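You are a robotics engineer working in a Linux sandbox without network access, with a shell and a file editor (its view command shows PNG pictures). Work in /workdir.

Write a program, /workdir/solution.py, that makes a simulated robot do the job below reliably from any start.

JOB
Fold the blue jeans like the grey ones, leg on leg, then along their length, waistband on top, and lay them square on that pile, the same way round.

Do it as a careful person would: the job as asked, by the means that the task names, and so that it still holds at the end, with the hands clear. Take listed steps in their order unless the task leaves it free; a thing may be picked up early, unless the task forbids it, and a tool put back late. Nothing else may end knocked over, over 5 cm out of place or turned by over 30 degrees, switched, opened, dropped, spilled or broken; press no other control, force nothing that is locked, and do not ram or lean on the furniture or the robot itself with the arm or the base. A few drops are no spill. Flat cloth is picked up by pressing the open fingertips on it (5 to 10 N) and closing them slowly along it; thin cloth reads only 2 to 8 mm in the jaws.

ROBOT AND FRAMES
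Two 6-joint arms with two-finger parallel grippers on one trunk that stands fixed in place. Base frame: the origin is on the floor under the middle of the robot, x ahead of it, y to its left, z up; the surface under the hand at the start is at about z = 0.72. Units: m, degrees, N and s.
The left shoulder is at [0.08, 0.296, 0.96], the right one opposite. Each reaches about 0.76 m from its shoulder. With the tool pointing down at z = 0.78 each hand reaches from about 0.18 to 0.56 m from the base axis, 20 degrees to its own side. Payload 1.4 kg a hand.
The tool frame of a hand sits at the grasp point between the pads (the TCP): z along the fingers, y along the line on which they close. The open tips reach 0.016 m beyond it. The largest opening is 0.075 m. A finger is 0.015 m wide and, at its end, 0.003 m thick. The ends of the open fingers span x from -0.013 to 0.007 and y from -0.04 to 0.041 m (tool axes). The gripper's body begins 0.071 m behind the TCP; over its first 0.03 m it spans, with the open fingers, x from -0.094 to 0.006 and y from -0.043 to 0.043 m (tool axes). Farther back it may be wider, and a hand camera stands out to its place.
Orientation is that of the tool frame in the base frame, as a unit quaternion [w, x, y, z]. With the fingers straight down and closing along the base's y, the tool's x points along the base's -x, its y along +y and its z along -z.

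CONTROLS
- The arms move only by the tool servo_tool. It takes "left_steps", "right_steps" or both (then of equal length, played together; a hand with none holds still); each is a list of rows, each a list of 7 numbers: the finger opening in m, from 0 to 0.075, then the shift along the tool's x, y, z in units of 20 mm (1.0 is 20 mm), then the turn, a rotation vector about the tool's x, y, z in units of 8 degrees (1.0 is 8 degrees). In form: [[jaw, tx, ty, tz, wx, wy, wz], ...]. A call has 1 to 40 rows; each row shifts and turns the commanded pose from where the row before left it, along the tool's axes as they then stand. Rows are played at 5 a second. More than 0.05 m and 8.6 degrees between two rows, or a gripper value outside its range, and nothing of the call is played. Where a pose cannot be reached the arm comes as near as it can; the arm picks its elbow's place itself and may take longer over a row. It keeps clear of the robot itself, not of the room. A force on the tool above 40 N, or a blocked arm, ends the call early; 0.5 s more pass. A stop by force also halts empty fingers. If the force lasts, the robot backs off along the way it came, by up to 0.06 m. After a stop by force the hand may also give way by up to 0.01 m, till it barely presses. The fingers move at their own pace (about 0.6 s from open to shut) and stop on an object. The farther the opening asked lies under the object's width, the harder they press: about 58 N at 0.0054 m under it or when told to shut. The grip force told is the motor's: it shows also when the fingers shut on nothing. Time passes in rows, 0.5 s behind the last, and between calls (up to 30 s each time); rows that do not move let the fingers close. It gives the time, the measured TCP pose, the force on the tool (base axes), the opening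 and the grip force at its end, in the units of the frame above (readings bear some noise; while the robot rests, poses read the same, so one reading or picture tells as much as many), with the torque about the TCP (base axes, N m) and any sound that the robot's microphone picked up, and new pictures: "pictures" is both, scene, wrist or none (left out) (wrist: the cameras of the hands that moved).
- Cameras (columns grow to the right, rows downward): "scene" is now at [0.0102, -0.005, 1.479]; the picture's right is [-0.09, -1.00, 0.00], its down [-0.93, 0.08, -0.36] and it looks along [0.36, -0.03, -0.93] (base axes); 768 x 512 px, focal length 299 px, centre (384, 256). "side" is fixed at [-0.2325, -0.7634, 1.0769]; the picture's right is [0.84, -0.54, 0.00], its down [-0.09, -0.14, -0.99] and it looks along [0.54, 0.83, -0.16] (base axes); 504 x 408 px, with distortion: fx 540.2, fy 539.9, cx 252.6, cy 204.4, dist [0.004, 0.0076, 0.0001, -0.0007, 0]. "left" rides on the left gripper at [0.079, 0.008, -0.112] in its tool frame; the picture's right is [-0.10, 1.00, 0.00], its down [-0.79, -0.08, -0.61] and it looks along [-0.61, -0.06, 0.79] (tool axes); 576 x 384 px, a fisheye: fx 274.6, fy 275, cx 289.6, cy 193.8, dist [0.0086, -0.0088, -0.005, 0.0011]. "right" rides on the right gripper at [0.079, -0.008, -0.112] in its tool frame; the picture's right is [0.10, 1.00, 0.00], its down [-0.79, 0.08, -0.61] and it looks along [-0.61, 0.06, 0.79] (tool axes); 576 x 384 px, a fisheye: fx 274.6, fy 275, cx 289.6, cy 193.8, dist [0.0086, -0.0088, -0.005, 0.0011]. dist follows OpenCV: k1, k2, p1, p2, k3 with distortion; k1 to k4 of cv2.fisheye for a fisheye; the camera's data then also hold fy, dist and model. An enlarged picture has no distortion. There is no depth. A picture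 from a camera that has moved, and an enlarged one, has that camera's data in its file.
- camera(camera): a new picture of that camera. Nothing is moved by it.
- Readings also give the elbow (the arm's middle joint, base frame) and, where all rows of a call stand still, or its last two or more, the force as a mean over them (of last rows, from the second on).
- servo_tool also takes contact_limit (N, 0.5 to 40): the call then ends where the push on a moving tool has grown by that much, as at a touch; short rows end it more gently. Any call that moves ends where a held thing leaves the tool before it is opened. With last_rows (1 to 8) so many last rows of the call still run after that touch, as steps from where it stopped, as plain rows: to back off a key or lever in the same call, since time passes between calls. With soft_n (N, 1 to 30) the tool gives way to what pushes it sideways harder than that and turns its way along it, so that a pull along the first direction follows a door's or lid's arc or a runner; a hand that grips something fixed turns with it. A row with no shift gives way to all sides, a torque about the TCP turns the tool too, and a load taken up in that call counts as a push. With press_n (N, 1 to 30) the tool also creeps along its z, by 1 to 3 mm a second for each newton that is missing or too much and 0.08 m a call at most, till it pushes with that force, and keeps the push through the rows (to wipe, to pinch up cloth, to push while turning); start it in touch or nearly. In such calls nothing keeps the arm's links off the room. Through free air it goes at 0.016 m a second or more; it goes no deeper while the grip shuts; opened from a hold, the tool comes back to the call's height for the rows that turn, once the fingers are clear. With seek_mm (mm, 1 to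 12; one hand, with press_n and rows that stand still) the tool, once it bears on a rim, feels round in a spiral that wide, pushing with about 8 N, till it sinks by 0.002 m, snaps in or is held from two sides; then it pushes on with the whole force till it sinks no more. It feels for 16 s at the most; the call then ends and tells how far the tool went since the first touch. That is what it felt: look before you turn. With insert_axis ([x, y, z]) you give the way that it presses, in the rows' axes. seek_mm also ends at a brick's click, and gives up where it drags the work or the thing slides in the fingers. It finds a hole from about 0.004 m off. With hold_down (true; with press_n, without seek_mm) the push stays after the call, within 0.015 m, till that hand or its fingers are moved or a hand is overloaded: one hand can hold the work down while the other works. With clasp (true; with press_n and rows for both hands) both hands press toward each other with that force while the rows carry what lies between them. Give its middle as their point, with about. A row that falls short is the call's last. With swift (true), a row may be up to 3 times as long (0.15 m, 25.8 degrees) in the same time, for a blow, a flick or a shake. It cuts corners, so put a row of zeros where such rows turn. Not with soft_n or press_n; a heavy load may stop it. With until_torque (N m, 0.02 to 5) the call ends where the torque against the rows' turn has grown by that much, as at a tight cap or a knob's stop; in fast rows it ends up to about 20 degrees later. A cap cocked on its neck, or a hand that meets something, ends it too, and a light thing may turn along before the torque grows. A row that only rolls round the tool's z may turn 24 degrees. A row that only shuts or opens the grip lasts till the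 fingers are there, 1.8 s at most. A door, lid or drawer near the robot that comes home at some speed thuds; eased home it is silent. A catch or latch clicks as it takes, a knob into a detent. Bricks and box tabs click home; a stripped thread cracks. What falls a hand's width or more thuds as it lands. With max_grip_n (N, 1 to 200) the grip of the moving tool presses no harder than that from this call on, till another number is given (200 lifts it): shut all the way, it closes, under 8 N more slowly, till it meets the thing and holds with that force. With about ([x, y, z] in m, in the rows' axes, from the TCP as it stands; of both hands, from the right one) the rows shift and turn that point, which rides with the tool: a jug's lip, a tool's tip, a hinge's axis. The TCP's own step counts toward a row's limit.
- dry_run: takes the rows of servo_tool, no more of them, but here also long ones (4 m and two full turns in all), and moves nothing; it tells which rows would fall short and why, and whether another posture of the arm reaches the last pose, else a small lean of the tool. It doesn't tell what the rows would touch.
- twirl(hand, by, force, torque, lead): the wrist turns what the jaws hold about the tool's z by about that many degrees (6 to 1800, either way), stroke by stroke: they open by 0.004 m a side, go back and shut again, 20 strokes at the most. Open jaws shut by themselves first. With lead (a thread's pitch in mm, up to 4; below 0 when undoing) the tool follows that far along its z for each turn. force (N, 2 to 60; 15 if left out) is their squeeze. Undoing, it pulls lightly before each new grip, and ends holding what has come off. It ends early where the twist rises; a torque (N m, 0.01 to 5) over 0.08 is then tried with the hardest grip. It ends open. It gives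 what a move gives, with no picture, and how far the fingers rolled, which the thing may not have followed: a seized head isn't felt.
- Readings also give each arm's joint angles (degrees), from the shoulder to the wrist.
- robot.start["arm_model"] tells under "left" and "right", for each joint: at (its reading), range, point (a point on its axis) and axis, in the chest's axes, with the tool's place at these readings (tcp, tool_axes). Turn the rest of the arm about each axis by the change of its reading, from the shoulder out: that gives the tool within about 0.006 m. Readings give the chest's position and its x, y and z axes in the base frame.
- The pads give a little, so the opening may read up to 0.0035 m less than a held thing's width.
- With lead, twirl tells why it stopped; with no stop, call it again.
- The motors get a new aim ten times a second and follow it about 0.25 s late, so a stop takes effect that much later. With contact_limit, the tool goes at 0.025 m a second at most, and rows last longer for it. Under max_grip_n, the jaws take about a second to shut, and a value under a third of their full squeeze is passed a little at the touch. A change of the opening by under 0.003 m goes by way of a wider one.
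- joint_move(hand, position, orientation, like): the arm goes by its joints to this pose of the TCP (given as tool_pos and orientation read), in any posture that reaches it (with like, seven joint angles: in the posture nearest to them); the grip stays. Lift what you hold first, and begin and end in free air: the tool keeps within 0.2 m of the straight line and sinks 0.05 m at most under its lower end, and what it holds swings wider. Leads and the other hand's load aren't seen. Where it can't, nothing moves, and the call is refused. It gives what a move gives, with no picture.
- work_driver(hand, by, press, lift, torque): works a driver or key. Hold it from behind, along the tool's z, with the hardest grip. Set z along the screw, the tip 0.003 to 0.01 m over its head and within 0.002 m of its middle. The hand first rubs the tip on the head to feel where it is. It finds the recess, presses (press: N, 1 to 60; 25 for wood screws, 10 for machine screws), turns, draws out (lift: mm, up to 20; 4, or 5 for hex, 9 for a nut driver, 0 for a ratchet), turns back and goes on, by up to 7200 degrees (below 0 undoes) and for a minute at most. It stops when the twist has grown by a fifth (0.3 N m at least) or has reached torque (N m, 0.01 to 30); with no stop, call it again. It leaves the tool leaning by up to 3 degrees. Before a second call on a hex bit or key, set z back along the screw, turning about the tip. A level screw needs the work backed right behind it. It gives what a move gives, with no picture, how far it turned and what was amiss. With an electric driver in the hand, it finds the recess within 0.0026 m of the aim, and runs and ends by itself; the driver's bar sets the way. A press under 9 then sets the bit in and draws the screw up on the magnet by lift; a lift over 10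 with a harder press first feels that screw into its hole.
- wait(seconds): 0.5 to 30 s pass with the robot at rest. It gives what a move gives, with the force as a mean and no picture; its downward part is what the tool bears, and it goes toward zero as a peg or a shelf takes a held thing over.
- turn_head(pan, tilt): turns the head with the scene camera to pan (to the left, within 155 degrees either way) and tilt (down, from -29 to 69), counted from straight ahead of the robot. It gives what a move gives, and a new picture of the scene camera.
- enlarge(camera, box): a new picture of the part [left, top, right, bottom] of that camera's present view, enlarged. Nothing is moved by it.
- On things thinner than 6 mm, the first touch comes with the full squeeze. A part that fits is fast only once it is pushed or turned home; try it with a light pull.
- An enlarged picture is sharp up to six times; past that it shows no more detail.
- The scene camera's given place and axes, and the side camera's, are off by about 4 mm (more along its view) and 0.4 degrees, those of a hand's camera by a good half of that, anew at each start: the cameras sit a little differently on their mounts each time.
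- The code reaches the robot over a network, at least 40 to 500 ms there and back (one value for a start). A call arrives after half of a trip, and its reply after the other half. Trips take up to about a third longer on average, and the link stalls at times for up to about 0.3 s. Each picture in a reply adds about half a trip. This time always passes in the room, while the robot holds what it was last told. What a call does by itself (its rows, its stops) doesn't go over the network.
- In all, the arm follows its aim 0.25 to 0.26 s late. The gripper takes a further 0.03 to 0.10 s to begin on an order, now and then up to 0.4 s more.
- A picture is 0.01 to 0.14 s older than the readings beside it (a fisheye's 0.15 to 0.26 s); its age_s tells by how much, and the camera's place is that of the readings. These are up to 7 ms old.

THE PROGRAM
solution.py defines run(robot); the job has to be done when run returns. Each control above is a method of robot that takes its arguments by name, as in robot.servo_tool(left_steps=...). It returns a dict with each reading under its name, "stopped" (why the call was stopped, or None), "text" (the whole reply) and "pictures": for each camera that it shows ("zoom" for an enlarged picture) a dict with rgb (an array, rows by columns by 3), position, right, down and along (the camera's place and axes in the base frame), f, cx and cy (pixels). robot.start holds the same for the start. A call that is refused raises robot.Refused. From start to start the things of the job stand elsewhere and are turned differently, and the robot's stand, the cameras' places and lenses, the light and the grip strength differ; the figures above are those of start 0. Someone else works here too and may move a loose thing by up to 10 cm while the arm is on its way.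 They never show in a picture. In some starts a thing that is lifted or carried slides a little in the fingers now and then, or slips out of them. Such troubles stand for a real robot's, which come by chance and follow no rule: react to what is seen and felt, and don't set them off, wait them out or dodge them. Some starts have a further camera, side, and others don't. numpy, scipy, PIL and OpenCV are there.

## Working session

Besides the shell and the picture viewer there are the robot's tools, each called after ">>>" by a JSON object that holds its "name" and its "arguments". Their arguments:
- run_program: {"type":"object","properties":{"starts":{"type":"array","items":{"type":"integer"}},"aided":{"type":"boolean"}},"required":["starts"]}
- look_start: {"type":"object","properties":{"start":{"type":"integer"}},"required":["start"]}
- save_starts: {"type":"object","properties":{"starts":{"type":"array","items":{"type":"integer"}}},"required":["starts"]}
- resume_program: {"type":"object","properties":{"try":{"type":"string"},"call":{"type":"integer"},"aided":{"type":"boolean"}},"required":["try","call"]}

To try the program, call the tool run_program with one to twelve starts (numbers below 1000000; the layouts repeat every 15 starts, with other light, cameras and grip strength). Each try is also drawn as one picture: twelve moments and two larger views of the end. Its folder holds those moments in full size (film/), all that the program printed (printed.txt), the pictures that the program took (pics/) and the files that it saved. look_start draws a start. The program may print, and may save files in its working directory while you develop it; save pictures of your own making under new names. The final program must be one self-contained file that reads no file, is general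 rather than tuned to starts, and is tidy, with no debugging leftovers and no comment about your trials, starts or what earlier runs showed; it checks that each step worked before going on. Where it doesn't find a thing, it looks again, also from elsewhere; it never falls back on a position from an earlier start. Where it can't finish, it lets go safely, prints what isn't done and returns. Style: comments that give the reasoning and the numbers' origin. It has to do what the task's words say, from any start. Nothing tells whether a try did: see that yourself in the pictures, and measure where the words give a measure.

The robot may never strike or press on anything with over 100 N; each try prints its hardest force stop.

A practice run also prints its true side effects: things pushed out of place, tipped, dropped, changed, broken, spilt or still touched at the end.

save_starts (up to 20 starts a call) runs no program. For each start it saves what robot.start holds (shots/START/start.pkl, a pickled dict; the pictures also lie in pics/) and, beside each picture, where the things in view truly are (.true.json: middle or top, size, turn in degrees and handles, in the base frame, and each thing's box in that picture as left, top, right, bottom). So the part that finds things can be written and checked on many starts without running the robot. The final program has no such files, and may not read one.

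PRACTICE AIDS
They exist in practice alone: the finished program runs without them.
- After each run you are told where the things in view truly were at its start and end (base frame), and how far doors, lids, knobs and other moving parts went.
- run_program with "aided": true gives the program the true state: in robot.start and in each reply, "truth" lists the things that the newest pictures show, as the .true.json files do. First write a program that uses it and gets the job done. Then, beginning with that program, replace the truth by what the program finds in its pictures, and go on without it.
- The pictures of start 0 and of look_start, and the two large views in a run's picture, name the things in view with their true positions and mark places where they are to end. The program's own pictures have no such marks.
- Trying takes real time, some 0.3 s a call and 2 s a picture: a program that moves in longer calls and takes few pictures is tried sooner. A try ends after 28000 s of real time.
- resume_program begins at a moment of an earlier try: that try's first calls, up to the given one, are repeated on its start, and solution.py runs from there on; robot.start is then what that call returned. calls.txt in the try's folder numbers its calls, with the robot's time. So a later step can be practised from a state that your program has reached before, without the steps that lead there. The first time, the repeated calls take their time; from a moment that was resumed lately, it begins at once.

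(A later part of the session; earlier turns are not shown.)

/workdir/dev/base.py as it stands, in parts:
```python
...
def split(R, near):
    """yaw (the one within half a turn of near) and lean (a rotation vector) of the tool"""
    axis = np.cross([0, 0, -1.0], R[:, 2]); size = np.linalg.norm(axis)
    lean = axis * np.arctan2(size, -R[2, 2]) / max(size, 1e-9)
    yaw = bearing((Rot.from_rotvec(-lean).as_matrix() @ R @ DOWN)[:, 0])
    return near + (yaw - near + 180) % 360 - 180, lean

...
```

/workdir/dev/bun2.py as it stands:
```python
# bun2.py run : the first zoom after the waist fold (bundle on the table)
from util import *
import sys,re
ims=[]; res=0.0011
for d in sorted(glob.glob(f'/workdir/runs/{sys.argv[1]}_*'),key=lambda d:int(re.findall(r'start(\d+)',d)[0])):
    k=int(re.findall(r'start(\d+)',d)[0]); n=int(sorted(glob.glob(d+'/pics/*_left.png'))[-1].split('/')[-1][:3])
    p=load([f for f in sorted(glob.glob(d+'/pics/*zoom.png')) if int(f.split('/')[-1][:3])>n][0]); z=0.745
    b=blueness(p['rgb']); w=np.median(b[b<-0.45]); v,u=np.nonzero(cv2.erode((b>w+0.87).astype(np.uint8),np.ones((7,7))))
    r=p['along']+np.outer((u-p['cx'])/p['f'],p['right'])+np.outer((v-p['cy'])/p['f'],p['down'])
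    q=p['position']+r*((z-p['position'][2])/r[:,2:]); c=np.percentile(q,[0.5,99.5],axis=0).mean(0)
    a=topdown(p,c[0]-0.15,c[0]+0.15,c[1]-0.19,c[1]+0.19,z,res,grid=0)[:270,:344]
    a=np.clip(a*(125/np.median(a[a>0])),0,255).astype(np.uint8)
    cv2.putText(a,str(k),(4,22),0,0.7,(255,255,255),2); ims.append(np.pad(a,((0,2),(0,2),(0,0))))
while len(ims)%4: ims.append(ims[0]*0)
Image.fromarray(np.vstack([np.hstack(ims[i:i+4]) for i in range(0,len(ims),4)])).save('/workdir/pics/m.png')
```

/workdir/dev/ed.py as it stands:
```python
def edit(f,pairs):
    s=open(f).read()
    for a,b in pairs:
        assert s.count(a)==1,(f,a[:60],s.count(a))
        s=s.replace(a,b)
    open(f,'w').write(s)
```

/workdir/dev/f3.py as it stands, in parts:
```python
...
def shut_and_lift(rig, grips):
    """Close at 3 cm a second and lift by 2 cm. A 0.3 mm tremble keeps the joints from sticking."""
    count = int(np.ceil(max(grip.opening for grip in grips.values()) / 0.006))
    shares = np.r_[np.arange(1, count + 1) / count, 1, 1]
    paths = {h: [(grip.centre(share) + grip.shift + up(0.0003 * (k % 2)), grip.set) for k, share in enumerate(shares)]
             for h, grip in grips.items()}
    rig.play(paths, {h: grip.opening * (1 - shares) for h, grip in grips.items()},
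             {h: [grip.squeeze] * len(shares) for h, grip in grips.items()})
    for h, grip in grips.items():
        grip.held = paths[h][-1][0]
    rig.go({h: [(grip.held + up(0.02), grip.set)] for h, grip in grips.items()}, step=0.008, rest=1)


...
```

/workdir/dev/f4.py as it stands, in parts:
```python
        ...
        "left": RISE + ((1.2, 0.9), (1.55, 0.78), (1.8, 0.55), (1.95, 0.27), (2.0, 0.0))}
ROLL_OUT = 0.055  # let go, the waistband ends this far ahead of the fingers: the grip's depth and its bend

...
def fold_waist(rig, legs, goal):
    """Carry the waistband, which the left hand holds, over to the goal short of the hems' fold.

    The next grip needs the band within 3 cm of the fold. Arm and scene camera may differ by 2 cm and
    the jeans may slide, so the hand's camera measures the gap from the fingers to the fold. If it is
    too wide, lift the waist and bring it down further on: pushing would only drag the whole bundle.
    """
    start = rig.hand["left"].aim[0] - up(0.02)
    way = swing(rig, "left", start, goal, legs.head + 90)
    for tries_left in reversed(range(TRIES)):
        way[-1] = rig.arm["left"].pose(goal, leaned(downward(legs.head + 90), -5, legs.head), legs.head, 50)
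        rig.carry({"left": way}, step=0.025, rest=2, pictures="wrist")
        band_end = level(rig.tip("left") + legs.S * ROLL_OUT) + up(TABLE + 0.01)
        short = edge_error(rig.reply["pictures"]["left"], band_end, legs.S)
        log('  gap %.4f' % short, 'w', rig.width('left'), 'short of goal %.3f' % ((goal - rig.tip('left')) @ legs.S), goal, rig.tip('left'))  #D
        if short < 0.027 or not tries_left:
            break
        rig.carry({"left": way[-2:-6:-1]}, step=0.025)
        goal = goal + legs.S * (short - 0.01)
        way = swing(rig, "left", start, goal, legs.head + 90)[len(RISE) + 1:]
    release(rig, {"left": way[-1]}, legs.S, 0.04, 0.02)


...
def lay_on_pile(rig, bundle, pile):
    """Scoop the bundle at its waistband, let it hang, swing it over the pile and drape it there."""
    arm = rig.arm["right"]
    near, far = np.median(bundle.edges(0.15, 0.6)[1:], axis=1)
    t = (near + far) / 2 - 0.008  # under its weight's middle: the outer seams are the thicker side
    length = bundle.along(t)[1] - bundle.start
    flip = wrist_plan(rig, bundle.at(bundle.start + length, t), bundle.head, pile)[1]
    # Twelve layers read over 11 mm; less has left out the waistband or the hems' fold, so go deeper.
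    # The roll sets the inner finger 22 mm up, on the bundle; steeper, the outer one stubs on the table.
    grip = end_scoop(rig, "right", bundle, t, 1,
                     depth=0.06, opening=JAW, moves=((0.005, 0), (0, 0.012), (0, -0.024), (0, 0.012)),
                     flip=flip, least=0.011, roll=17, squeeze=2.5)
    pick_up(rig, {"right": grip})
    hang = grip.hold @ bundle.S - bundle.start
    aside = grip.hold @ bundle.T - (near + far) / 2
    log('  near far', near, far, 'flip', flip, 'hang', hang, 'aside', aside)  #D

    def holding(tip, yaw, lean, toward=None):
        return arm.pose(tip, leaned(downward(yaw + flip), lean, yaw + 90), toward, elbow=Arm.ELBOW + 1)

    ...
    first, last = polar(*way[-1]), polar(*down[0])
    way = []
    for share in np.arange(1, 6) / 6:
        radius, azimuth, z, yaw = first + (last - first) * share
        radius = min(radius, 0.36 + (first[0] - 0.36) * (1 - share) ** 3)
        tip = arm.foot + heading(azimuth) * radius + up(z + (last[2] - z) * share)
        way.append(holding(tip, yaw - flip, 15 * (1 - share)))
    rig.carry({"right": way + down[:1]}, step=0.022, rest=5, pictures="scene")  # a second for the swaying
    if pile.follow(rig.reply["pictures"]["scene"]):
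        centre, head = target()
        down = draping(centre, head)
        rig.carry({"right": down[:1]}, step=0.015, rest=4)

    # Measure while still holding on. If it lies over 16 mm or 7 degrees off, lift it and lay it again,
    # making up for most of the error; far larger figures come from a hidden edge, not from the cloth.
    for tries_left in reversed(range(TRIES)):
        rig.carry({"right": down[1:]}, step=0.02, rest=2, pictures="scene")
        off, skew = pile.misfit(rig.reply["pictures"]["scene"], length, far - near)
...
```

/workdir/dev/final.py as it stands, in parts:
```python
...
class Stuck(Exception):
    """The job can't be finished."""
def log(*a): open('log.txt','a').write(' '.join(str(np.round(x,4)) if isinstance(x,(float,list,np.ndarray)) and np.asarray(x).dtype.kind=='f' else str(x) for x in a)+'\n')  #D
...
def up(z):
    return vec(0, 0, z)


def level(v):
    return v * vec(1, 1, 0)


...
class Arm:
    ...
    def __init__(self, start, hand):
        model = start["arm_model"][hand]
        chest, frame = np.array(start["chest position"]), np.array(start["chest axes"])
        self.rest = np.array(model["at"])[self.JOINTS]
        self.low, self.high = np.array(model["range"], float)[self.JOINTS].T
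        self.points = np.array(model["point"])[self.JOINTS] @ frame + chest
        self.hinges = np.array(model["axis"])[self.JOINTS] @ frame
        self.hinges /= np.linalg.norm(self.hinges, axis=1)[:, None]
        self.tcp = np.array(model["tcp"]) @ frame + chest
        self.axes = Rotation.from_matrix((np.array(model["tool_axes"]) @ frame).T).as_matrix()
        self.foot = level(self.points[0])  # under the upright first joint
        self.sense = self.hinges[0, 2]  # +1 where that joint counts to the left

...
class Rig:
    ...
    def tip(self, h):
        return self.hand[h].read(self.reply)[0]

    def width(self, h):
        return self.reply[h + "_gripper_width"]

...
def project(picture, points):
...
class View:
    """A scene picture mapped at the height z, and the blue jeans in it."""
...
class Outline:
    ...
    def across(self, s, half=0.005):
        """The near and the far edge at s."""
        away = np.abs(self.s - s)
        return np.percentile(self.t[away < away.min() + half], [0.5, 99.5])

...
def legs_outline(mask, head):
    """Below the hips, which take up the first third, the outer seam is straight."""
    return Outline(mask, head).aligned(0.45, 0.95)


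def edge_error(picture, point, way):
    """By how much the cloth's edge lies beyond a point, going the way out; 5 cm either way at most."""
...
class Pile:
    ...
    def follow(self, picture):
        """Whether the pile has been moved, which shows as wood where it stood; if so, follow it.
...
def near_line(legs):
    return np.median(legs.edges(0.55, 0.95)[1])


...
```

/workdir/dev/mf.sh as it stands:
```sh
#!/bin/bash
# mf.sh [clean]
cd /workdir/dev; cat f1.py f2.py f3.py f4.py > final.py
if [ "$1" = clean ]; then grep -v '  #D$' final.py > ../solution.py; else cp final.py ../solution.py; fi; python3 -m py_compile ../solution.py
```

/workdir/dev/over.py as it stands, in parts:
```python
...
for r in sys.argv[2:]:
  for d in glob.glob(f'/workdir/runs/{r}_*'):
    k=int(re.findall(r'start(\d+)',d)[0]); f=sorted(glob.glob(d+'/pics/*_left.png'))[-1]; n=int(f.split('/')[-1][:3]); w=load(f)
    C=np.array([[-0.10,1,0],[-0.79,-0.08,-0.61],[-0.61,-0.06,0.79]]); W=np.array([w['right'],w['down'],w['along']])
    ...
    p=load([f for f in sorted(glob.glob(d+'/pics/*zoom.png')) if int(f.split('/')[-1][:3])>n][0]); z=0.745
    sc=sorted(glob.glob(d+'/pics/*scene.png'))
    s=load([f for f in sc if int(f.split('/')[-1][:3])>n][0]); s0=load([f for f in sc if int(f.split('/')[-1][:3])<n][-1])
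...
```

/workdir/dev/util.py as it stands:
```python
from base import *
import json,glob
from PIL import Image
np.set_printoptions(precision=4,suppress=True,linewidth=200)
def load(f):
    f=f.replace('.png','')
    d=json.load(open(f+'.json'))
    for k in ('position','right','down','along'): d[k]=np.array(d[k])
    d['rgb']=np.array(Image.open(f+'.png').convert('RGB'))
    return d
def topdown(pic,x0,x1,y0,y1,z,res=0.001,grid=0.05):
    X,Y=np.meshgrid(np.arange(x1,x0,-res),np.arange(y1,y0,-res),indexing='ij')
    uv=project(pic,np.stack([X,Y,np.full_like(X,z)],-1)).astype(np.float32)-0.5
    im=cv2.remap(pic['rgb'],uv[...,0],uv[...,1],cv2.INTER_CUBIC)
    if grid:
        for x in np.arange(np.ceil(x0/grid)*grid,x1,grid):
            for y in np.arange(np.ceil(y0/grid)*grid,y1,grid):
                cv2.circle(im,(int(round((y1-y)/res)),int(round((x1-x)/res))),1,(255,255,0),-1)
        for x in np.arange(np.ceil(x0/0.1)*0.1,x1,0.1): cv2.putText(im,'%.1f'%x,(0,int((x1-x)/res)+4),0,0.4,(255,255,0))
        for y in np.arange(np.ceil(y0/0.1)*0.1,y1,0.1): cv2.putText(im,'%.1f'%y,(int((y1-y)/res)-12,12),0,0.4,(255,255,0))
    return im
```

View /workdir/pics/m.png

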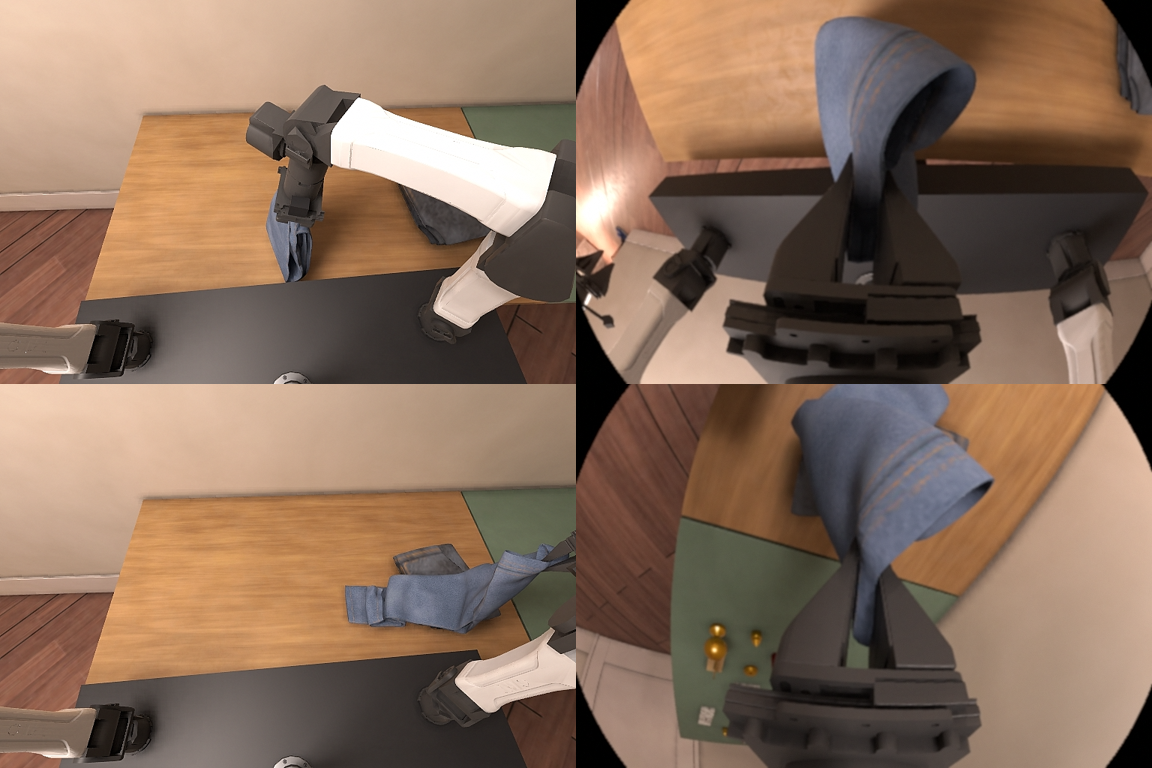

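```bash
cd /workdir/dev; python3 - <<'E'
from ed import edit
edit('f4.py',[("least=0.011, roll=17,","least=0.011, roll=18,"),("inner finger 22 mm up","inner finger 23 mm up"),
("ROLL_OUT = 0.055  #","ROLL_OUT = 0.06  #"),
("""    The next grip needs the band within 3 cm of the fold. Arm and scene camera may differ by 2 cm and
    the jeans may slide, so the hand's camera measures the gap from the fingers to the fold. If it is
    too wide, lift the waist and bring it down further on: pushing would only drag the whole bundle.
""","""    The next grip holds both band and fold only if they end within about 2 cm of each other, the band
    rather 5 mm short, since the lower layers have the longer way into the jaws. Arm and scene camera
    may differ by 2 cm and the jeans may slide, so the hand's camera measures the gap. If it is off,
    lift the waist and bring it down anew: pushing would only drag the whole bundle.
"""),
("""        short = edge_error(rig.reply["pictures"]["left"], band_end, legs.S)
""","""        short = edge_error(rig.reply["pictures"]["left"], band_end, legs.S) - 0.005
"""),
("if short < 0.027 or not tries_left:","if abs(short) < 0.018 or not tries_left:"),
("goal = goal + legs.S * (short - 0.01)","goal = goal + legs.S * max(short, -0.025)  # going back, the cloth's pull helps"),
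("""    if pile.follow(rig.reply["pictures"]["scene"]):
""","""    log('  carried', rig.width('right'))  #D
    if rig.width("right") < 0.85 * grip.least:  # the layers only settle by a few per cent
        raise Stuck("some layers have slipped out of the fingers, and the jeans have come unfolded")
    if pile.follow(rig.reply["pictures"]["scene"]):
"""),
])
edit('f3.py',[('''    """Close at 3 cm a second and lift by 2 cm. A 0.3 mm tremble keeps the joints from sticking."""
''','''    """Close at 3 cm a second and lift by 2 cm. A 0.3 mm tremble keeps the joints from sticking.

    If a finger catches on the table and stops the closing, the lift frees it and shuts the rest of the way.
    """
''')])
E
./mf.sh; cd ../runs; rm -rf 06[1-4]*/pics 06[1-4]*/film
```

```text
(no output)
```

>>> {"name": "run_program", "arguments": {"starts": [388,407,408,409,410,411,413,416,417,418,420,421]}}

```text
start 388: the program ran to its end; ended at 171 s after 73 calls; force stops 0; side effects: none; picture: runs/065_start388/film.png
truly, at the start (base frame, m): blue jeans middle [0.417, 0.023, 0.724]
truly, at the end (base frame, m): blue jeans middle [0.374, -0.495, 0.787]; folded grey jeans middle [0.382, -0.49, 0.76], turned -81.0 degrees; folded grey jeans middle [0.39, -0.488, 0.733], turned -83.0 degrees
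Done: the jeans lie on the pile, 7 mm and 2 degrees off it.

start 407: the program ran to its end; ended at 230 s after 80 calls; force stops 0; side effects: none; picture: runs/065_start407/film.png
truly, at the start (base frame, m): blue jeans middle [0.452, -0.154, 0.724]
truly, at the end (base frame, m): blue jeans middle [0.408, -0.684, 0.788]; folded grey jeans middle [0.399, -0.687, 0.76], turned -96.0 degrees; folded grey jeans middle [0.407, -0.686, 0.733], turned -98.0 degrees
Done: the jeans lie on the pile, 7 mm and 1 degrees off it.

start 408: the program ran to its end; ended at 239 s after 97 calls; force stops 0; side effects: none; picture: runs/065_start408/film.png
truly, at the start (base frame, m): blue jeans middle [0.487, 0.023, 0.724]
truly, at the end (base frame, m): blue jeans middle [0.401, -0.513, 0.788]; folded grey jeans middle [0.408, -0.523, 0.76], turned -92.0 degrees; folded grey jeans middle [0.417, -0.522, 0.733], turned -95.0 degrees
Done: the jeans lie on the pile, 13 mm and 2 degrees off it.

start 409: the program ran to its end; ended at 176 s after 75 calls; force stops 0; side effects: none; picture: runs/065_start409/film.png
truly, at the start (base frame, m): blue jeans middle [0.452, 0.129, 0.724]
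truly, at the end (base frame, m): blue jeans middle [0.416, -0.396, 0.789]; gold baseball topper middle [0.226, -0.846, 0.763], turned 45.0 degrees; gold acorn nut middle [0.322, -0.842, 0.74], turned 45.0 degrees; folded grey jeans middle [0.424, -0.394, 0.76], turned -100.0 degrees
Done: the jeans lie on the pile, 6 mm and 3 degrees off it.

start 410: the program ran to its end; ended at 230 s after 102 calls; force stops 0; side effects: none; picture: runs/065_start410/film.png
truly, at the start (base frame, m): blue jeans middle [0.417, -0.048, 0.724]
truly, at the end (base frame, m): blue jeans middle [0.368, -0.578, 0.788]; folded grey jeans middle [0.376, -0.574, 0.76], turned -112.0 degrees; folded grey jeans middle [0.383, -0.576, 0.733], turned -115.0 degrees
Done: the jeans lie on the pile, 8 mm and 3 degrees off it.

start 411: the program ran to its end; ended at 167 s after 73 calls; force stops 0; side effects: none; picture: runs/065_start411/film.png
truly, at the start (base frame, m): blue jeans middle [0.452, -0.012, 0.724]
truly, at the end (base frame, m): blue jeans middle [0.413, -0.547, 0.791]; folded grey jeans middle [0.414, -0.549, 0.76], turned -87.0 degrees; folded grey jeans middle [0.422, -0.548, 0.733], turned -89.0 degrees
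Done: the jeans lie on the pile, 9 mm and 7 degrees off it.

start 413: the program ran to its end; ended at 191 s after 79 calls; force stops 0; side effects: none; picture: runs/065_start413/film.png
truly, at the start (base frame, m): blue jeans middle [0.523, 0.059, 0.724]
truly, at the end (base frame, m): blue jeans middle [0.491, -0.444, 0.787]; gold baseball topper middle [0.297, -0.917, 0.763], turned 45.0 degrees
Done: the jeans lie on the pile, 19 mm and 1 degrees off it.

start 416: the program ran to its end; ended at 182 s after 76 calls; force stops 0; side effects: none; picture: runs/065_start416/film.png
truly, at the start (base frame, m): blue jeans middle [0.487, 0.023, 0.724]; folded grey jeans middle [0.466, -0.465, 0.76], turned -111.0 degrees; folded grey jeans middle [0.474, -0.467, 0.733], turned -114.0 degrees
truly, at the end (base frame, m): blue jeans middle [0.462, -0.466, 0.789]; folded grey jeans middle [0.466, -0.465, 0.76], turned -111.0 degrees
Done: the jeans lie on the pile, 5 mm and 1 degrees off it.

start 417: the program ran to its end; ended at 182 s after 77 calls; force stops 0; side effects: none; picture: runs/065_start417/film.png
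truly, at the start (base frame, m): blue jeans middle [0.417, 0.023, 0.724]; folded grey jeans middle [0.393, -0.493, 0.76], turned -94.0 degrees; folded grey jeans middle [0.401, -0.493, 0.733], turned -97.0 degrees
truly, at the end (base frame, m): blue jeans middle [0.396, -0.502, 0.787]; folded grey jeans middle [0.394, -0.494, 0.76], turned -94.0 degrees; folded grey jeans middle [0.402, -0.493, 0.733], turned -97.0 degrees; gold baseball topper middle [0.191, -0.952, 0.763], turned 45.0 degrees
Done: the jeans lie on the pile, 5 mm and 1 degrees off it.

start 418: the program ran to its end; ended at 174 s after 73 calls; force stops 0; side effects: none; picture: runs/065_start418/film.png
truly, at the start (base frame, m): blue jeans middle [0.417, 0.023, 0.724]; folded grey jeans middle [0.382, -0.49, 0.76], turned -81.0 degrees
truly, at the end (base frame, m): blue jeans middle [0.392, -0.481, 0.792]; folded grey jeans middle [0.382, -0.49, 0.76], turned -81.0 degrees; folded grey jeans middle [0.39, -0.488, 0.733], turned -83.0 degrees
Done: the jeans lie on the pile, 14 mm and 0 degrees off it.

start 420: the program ran to its end; ended at 181 s after 74 calls; force stops 0; side effects: none; picture: runs/065_start420/film.png
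truly, at the start (base frame, m): blue jeans middle [0.417, 0.023, 0.724]
truly, at the end (base frame, m): blue jeans middle [0.354, -0.508, 0.787]; folded grey jeans middle [0.359, -0.507, 0.76], turned -88.0 degrees; folded grey jeans middle [0.366, -0.506, 0.733], turned -91.0 degrees; gold baseball topper middle [0.191, -0.952, 0.763], turned 45.0 degrees
Done: the jeans lie on the pile, 0 mm and 3 degrees off it.

start 421: the program ran to its end; ended at 200 s after 80 calls; force stops 0; side effects: none; picture: runs/065_start421/film.png
truly, at the start (base frame, m): blue jeans middle [0.417, 0.023, 0.724]
truly, at the end (base frame, m): blue jeans middle [0.341, -0.497, 0.791]; folded grey jeans middle [0.349, -0.503, 0.76], turned -76.0 degrees; folded grey jeans middle [0.357, -0.5, 0.733], turned -79.0 degrees; gold baseball topper middle [0.191, -0.952, 0.763], turned 45.0 degrees
Done: the jeans lie on the pile, 9 mm and 1 degrees off it.
```

```bash
cd /workdir/runs; for d in 065*; do echo "$d $(grep -h 'gap' $d/log.txt | awk '{printf "gap %s ", $2}') $(grep '^bundle' $d/log.txt) $(awk '/^bundle/{f=1} f' $d/log.txt | awk '/carried/{printf "c %s", $2; exit} /settle/{printf "%s ", $3} / w /{printf "w%s | ", $3}') miss $(grep -c MISS $d/log.txt)"; done; cd ../dev; python3 fin.py 065; cp ../pics/m.png ../pics/m1.png; python3 bun2.py 065
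```

```text
065_start388 gap -0.0300 gap 0.0045  bundle 0.2813 0.0491 0.1845 -92.5419 [-0.0345] [-0.01] [-0.0025] w[0.0162] | c 0.0134 miss 0
065_start407 gap -0.0250 gap -0.0375 gap -0.0375  bundle 0.2815 0.0558 0.2217 -95.0506 [-0.017] [-0.0035] w[0.0127] | c 0.012 miss 0
065_start408 gap 0.0225 gap -0.0010  bundle 0.2678 0.0498 0.1988 -94.6869 [-0.008] [-0.003] w[0.0129] | c 0.0126 miss 1
065_start409 gap 0.0060  bundle 0.2779 0.051 0.2012 -96.2901 [-0.006] [-0.003] w[0.0141] | c 0.0133 miss 1
065_start410 gap 0.0355 gap 0.0035  bundle 0.2631 0.0502 0.2053 -93.7226 [-0.0065] [-0.001] w[0.0135] | c 0.0133 miss 4
065_start411 gap 0.0100  bundle 0.2768 0.0515 0.2021 -92.3562 [-0.0135] [-0.003] w[0.0143] | c 0.0132 miss 0
065_start413 gap 0.0155  bundle 0.2693 0.0486 0.1947 -96.2278 [-0.001] w[0.0145] | c 0.013 miss 1
065_start416 gap -0.0065  bundle 0.2654 0.0476 0.1957 -93.2477 [-0.0105] [-0.0005] w[0.0173] | c 0.0148 miss 1
065_start417 gap -0.0105  bundle 0.2769 0.0514 0.2027 -92.305 [-0.016] [-0.002] w[0.0179] | c 0.0171 miss 1
065_start418 gap -0.0155  bundle 0.2788 0.0517 0.1961 -90.9068 [-0.022] [-0.007] [0.002] w[0.0159] | c 0.0131 miss 0
065_start420 gap 0.0075  bundle 0.2743 0.0491 0.1873 -93.1374 [-0.0185] [-0.003] w[0.0136] | c 0.0129 miss 0
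065_start421 gap -0.0040  bundle 0.2759 0.0509 0.1945 -90.125 [-0.02] [-0.002] w[0.0133] | c 0.0122 miss 1
```

View /workdir/pics/m1.png

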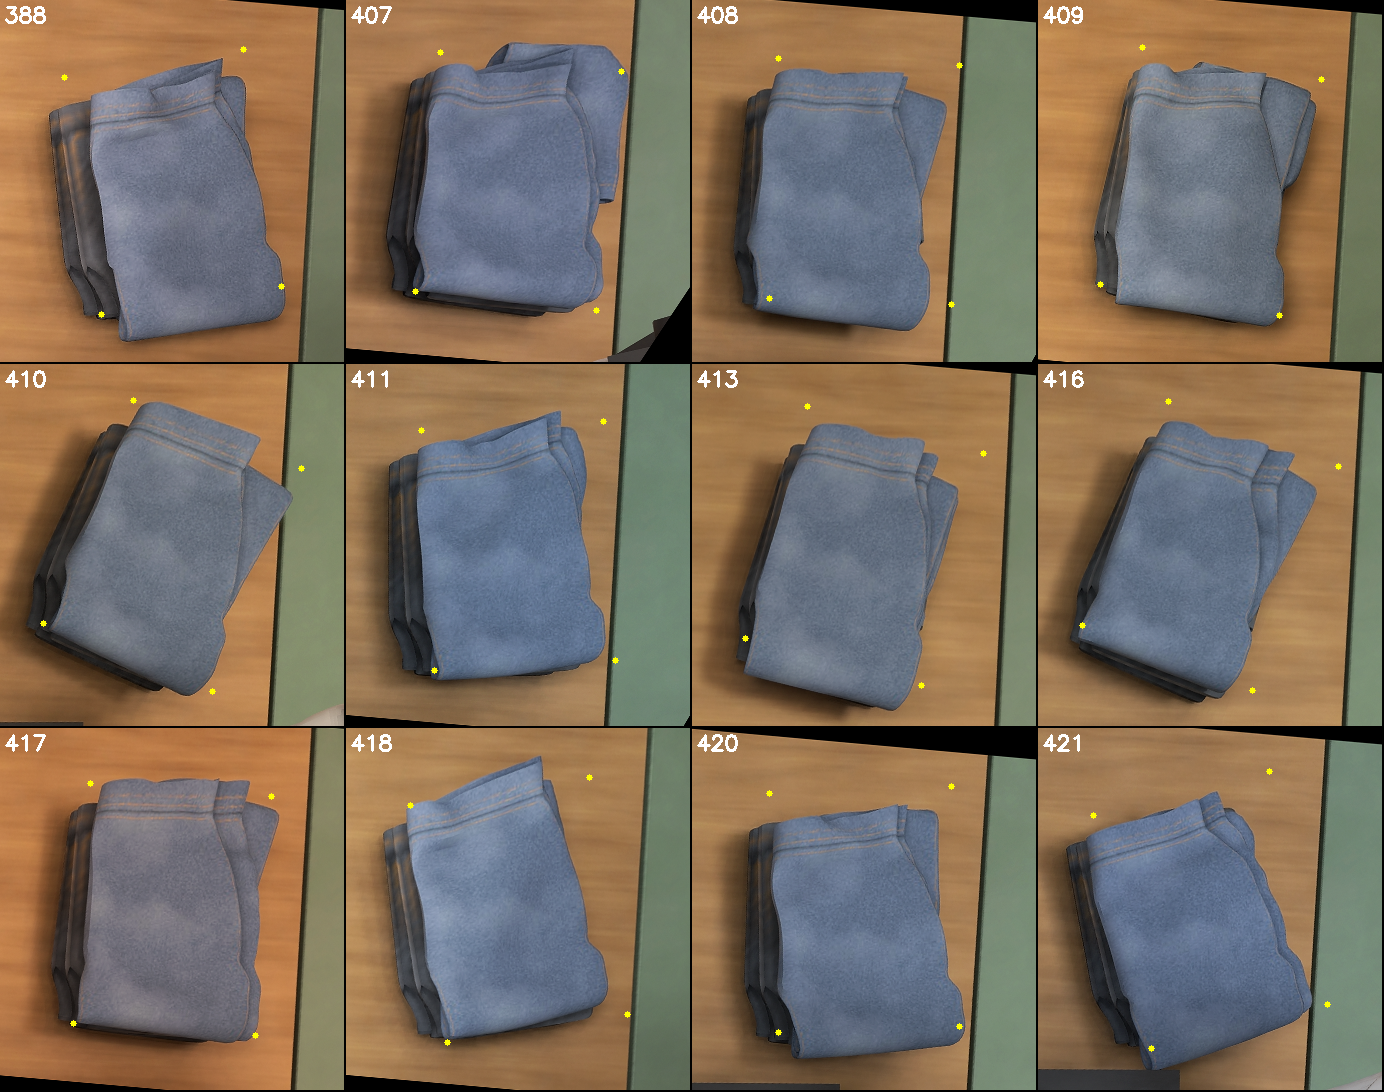

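View /workdir/pics/m.png

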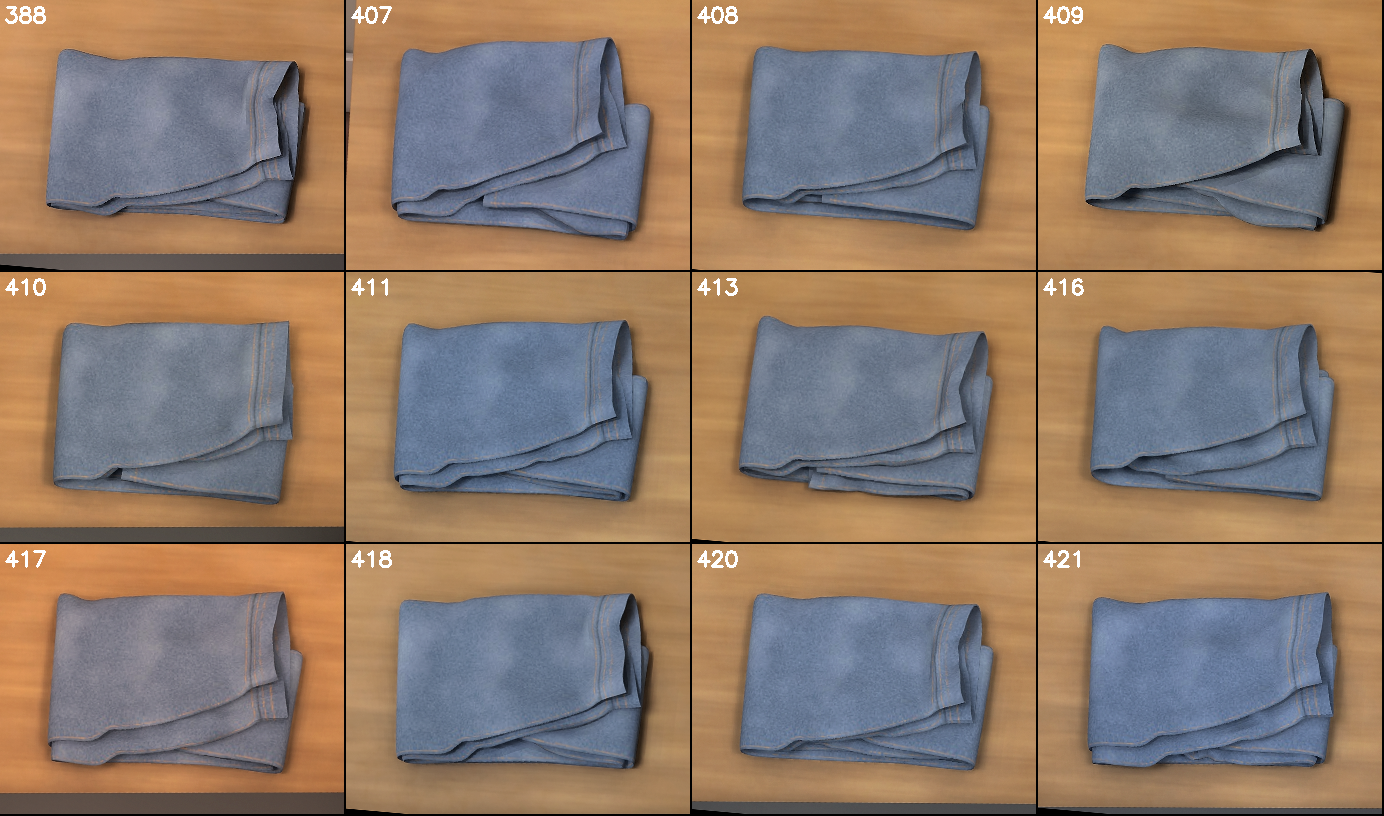

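```bash
cd /workdir/dev; cat > over2.py <<'E'
from util import *
import sys,re,final
from final import level,up,edge_error
ims=[]; rows=[]
show=(407,409,364,396,388,378,361,358)
for r in ('047','052','054','060','065'):
  for d in sorted(glob.glob(f'/workdir/runs/{r}_*')):
    k=int(re.findall(r'start(\d+)',d)[0]); num=lambda f:int(f.split('/')[-1][:3])
    ls=sorted(glob.glob(d+'/pics/*_left.png')); sc=sorted(glob.glob(d+'/pics/*scene.png'))
    f0=[f for f in sc if num(f)<num(ls[-1])][-1]; l=final.legs_outline(final.View(load(f0)).blue,-94)
    near=final.near_line(l)
    for f in [f for f in ls if num(f)>num(f0)]:
        w=load(f)
        C=np.array([[-0.10,1,0],[-0.79,-0.08,-0.61],[-0.61,-0.06,0.79]]); W=np.array([w['right'],w['down'],w['along']])
        A=W.T@C; tip=w['position']+A@(np.array([0,0,0.016])-[0.079,0.008,-0.112])
        P=[level(tip+l.S*0.06-l.T*o)+up(0.73) for o in (0,0.02,0.04,0.06)]
        g=[edge_error(w,p,l.S)-0.005 for p in P]
        side=edge_error(w,level(tip-l.T*0.11)+up(0.725),-l.T)+0.11
        print(r,k,np.round(np.array(g)*1000).astype(int),'tip-near %.3f'%(tip@l.T-near),'seen %.3f'%side,'fold w %.3f'%(l.across(l.end-0.02)[1]-near))
        if k in show:
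            a=w['rgb'].copy()
            for p,e in zip(P,g):
                q=final.project(w,[p-l.S*0.05,p+l.S*0.05,p+l.S*(e+0.005)]).astype(int); cv2.line(a,tuple(q[0]),tuple(q[1]),(255,255,0),1); cv2.circle(a,tuple(q[2]),3,(255,0,0),-1)
            cv2.putText(a,f'{r} {k}',(4,22),0,0.7,(255,255,255),2); ims.append(a[:300,60:500])
while len(ims)%4: ims.append(ims[0]*0)
Image.fromarray(np.vstack([np.hstack(ims[i:i+4]) for i in range(0,len(ims),4)])).save('/workdir/pics/m.png')
E
python3 over2.py
```

```text
047 345 [7 5 2 0] tip-near 0.108 seen 0.110 fold w 0.141
047 347 [ 2  1  0 -1] tip-near 0.098 seen 0.110 fold w 0.137
047 348 [12 10  7  4] tip-near 0.111 seen 0.110 fold w 0.139
047 349 [-15 -16 -17 -18] tip-near 0.110 seen 0.110 fold w 0.139
047 350 [40 39 38 36] tip-near 0.115 seen 0.110 fold w 0.144
047 350 [-12 -11 -12 -15] tip-near 0.118 seen 0.110 fold w 0.144
047 351 [-4 -4 -5 -7] tip-near 0.104 seen 0.110 fold w 0.148
047 352 [-22 -24 -25 -23] tip-near 0.102 seen 0.110 fold w 0.137
047 353 [ 5  2 -1 -4] tip-near 0.127 seen 0.110 fold w 0.152
047 354 [-12 -15 -18 -21] tip-near 0.103 seen 0.110 fold w 0.140
047 355 [24 23 22 21] tip-near 0.110 seen 0.110 fold w 0.145
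047 355 [-2 -3 -4 -5] tip-near 0.112 seen 0.110 fold w 0.145
047 356 [-1 -1  1  0] tip-near 0.126 seen 0.110 fold w 0.141
047 357 [-2 -4 -5 -7] tip-near 0.122 seen 0.110 fold w 0.148
052 358 [-26 -27 -28 -29] tip-near 0.106 seen 0.110 fold w 0.145
052 359 [-10  -9  -8  -7] tip-near 0.109 seen 0.110 fold w 0.144
052 360 [10  9  8  6] tip-near 0.124 seen 0.110 fold w 0.143
052 361 [-14 -14 -16 -18] tip-near 0.146 seen 0.110 fold w 0.148
052 362 [9 9 9 8] tip-near 0.127 seen 0.110 fold w 0.141
052 363 [18 17 14 11] tip-near 0.126 seen 0.110 fold w 0.140
052 363 [-4 -4 -2 -5] tip-near 0.128 seen 0.110 fold w 0.140
052 364 [-40  -9  -9 -10] tip-near 0.149 seen 0.110 fold w 0.142
052 365 [43 42 41 40] tip-near 0.123 seen 0.110 fold w 0.147
052 365 [-1  5 18 18] tip-near 0.128 seen 0.110 fold w 0.147
052 366 [5 5 5 5] tip-near 0.121 seen 0.110 fold w 0.144
052 367 [-21 -12  -6  -5] tip-near 0.123 seen 0.110 fold w 0.143
052 368 [21 18 14  9] tip-near 0.109 seen 0.110 fold w 0.160
052 368 [ -1  -5  -9 -11] tip-near 0.113 seen 0.110 fold w 0.160
052 369 [ -6  -8 -10 -13] tip-near 0.123 seen 0.110 fold w 0.146
054 370 [ 9 10  9  8] tip-near 0.139 seen 0.110 fold w 0.141
054 371 [-4 13 21  4] tip-near 0.138 seen 0.110 fold w 0.141
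054 372 [-13  -7  -8  -9] tip-near 0.138 seen 0.110 fold w 0.141
054 373 [-28 -23 -17 -17] tip-near 0.114 seen 0.110 fold w 0.143
054 374 [-6 -6 -6 -6] tip-near 0.122 seen 0.110 fold w 0.152
054 375 [12 11 10  8] tip-near 0.132 seen 0.110 fold w 0.139
054 376 [ -9 -11 -12 -14] tip-near 0.123 seen 0.110 fold w 0.137
054 377 [18 19 19 18] tip-near 0.122 seen 0.110 fold w 0.138
054 377 [-6 -6 -6 -7] tip-near 0.124 seen 0.110 fold w 0.138
054 378 [-30  -4  -4   1] tip-near 0.134 seen 0.110 fold w 0.141
054 379 [ -8 -10 -11 -12] tip-near 0.102 seen 0.110 fold w 0.146
054 380 [29 29 27 27] tip-near 0.124 seen 0.110 fold w 0.142
054 380 [3 2 1 0] tip-near 0.125 seen 0.110 fold w 0.142
054 381 [-1 -1 -2 -2] tip-near 0.125 seen 0.110 fold w 0.149
060 382 [-12 -13 -15 -17] tip-near 0.125 seen 0.110 fold w 0.138
060 383 [13  9  4 -1] tip-near 0.110 seen 0.110 fold w 0.148
060 384 [ -8 -10 -13 -16] tip-near 0.111 seen 0.110 fold w 0.140
060 385 [6 7 7 6] tip-near 0.140 seen 0.110 fold w 0.138
060 388 [-31 -19 -11 -26] tip-near 0.103 seen 0.110 fold w 0.138
060 389 [-7 -7 -7 -7] tip-near 0.127 seen 0.110 fold w 0.141
060 390 [8 7 6 5] tip-near 0.119 seen 0.110 fold w 0.140
060 391 [-10 -11  -8 -15] tip-near 0.126 seen 0.110 fold w 0.149
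060 392 [8 8 8 8] tip-near 0.127 seen 0.110 fold w 0.138
060 396 [-37  -3  -3   0] tip-near 0.137 seen 0.110 fold w 0.146
060 405 [3 3 2 0] tip-near 0.130 seen 0.110 fold w 0.138
060 406 [ -8 -10 -12 -15] tip-near 0.127 seen 0.110 fold w 0.138
065 388 [-30 -29 -23 -32] tip-near 0.120 seen 0.110 fold w 0.138
065 388 [4 4 3 2] tip-near 0.119 seen 0.110 fold w 0.138
065 407 [-25   0   3   8] tip-near 0.146 seen 0.110 fold w 0.149
065 407 [-38  25  26  26] tip-near 0.147 seen 0.110 fold w 0.149
065 407 [-38  45  45  45] tip-near 0.148 seen 0.110 fold w 0.149
065 408 [22 20 18 16] tip-near 0.125 seen 0.110 fold w 0.140
065 408 [-2 -3 -5 -8] tip-near 0.124 seen 0.110 fold w 0.140
065 409 [6 5 3 2] tip-near 0.132 seen 0.110 fold w 0.147
065 410 [36 35 35 34] tip-near 0.119 seen 0.110 fold w 0.145
065 410 [3 3 2 2] tip-near 0.117 seen 0.110 fold w 0.145
065 411 [10 10 10 10] tip-near 0.129 seen 0.110 fold w 0.140
065 413 [15 11  8  4] tip-near 0.124 seen 0.110 fold w 0.147
065 416 [-6 -5 -5 -5] tip-near 0.122 seen 0.110 fold w 0.144
065 417 [-11  -5  -8 -10] tip-near 0.128 seen 0.110 fold w 0.136
065 418 [-16 -12 -13 -13] tip-near 0.135 seen 0.110 fold w 0.139
065 420 [8 7 5 4] tip-near 0.118 seen 0.110 fold w 0.141
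065 421 [-4 -5 -6 -8] tip-near 0.127 seen 0.110 fold w 0.139
```

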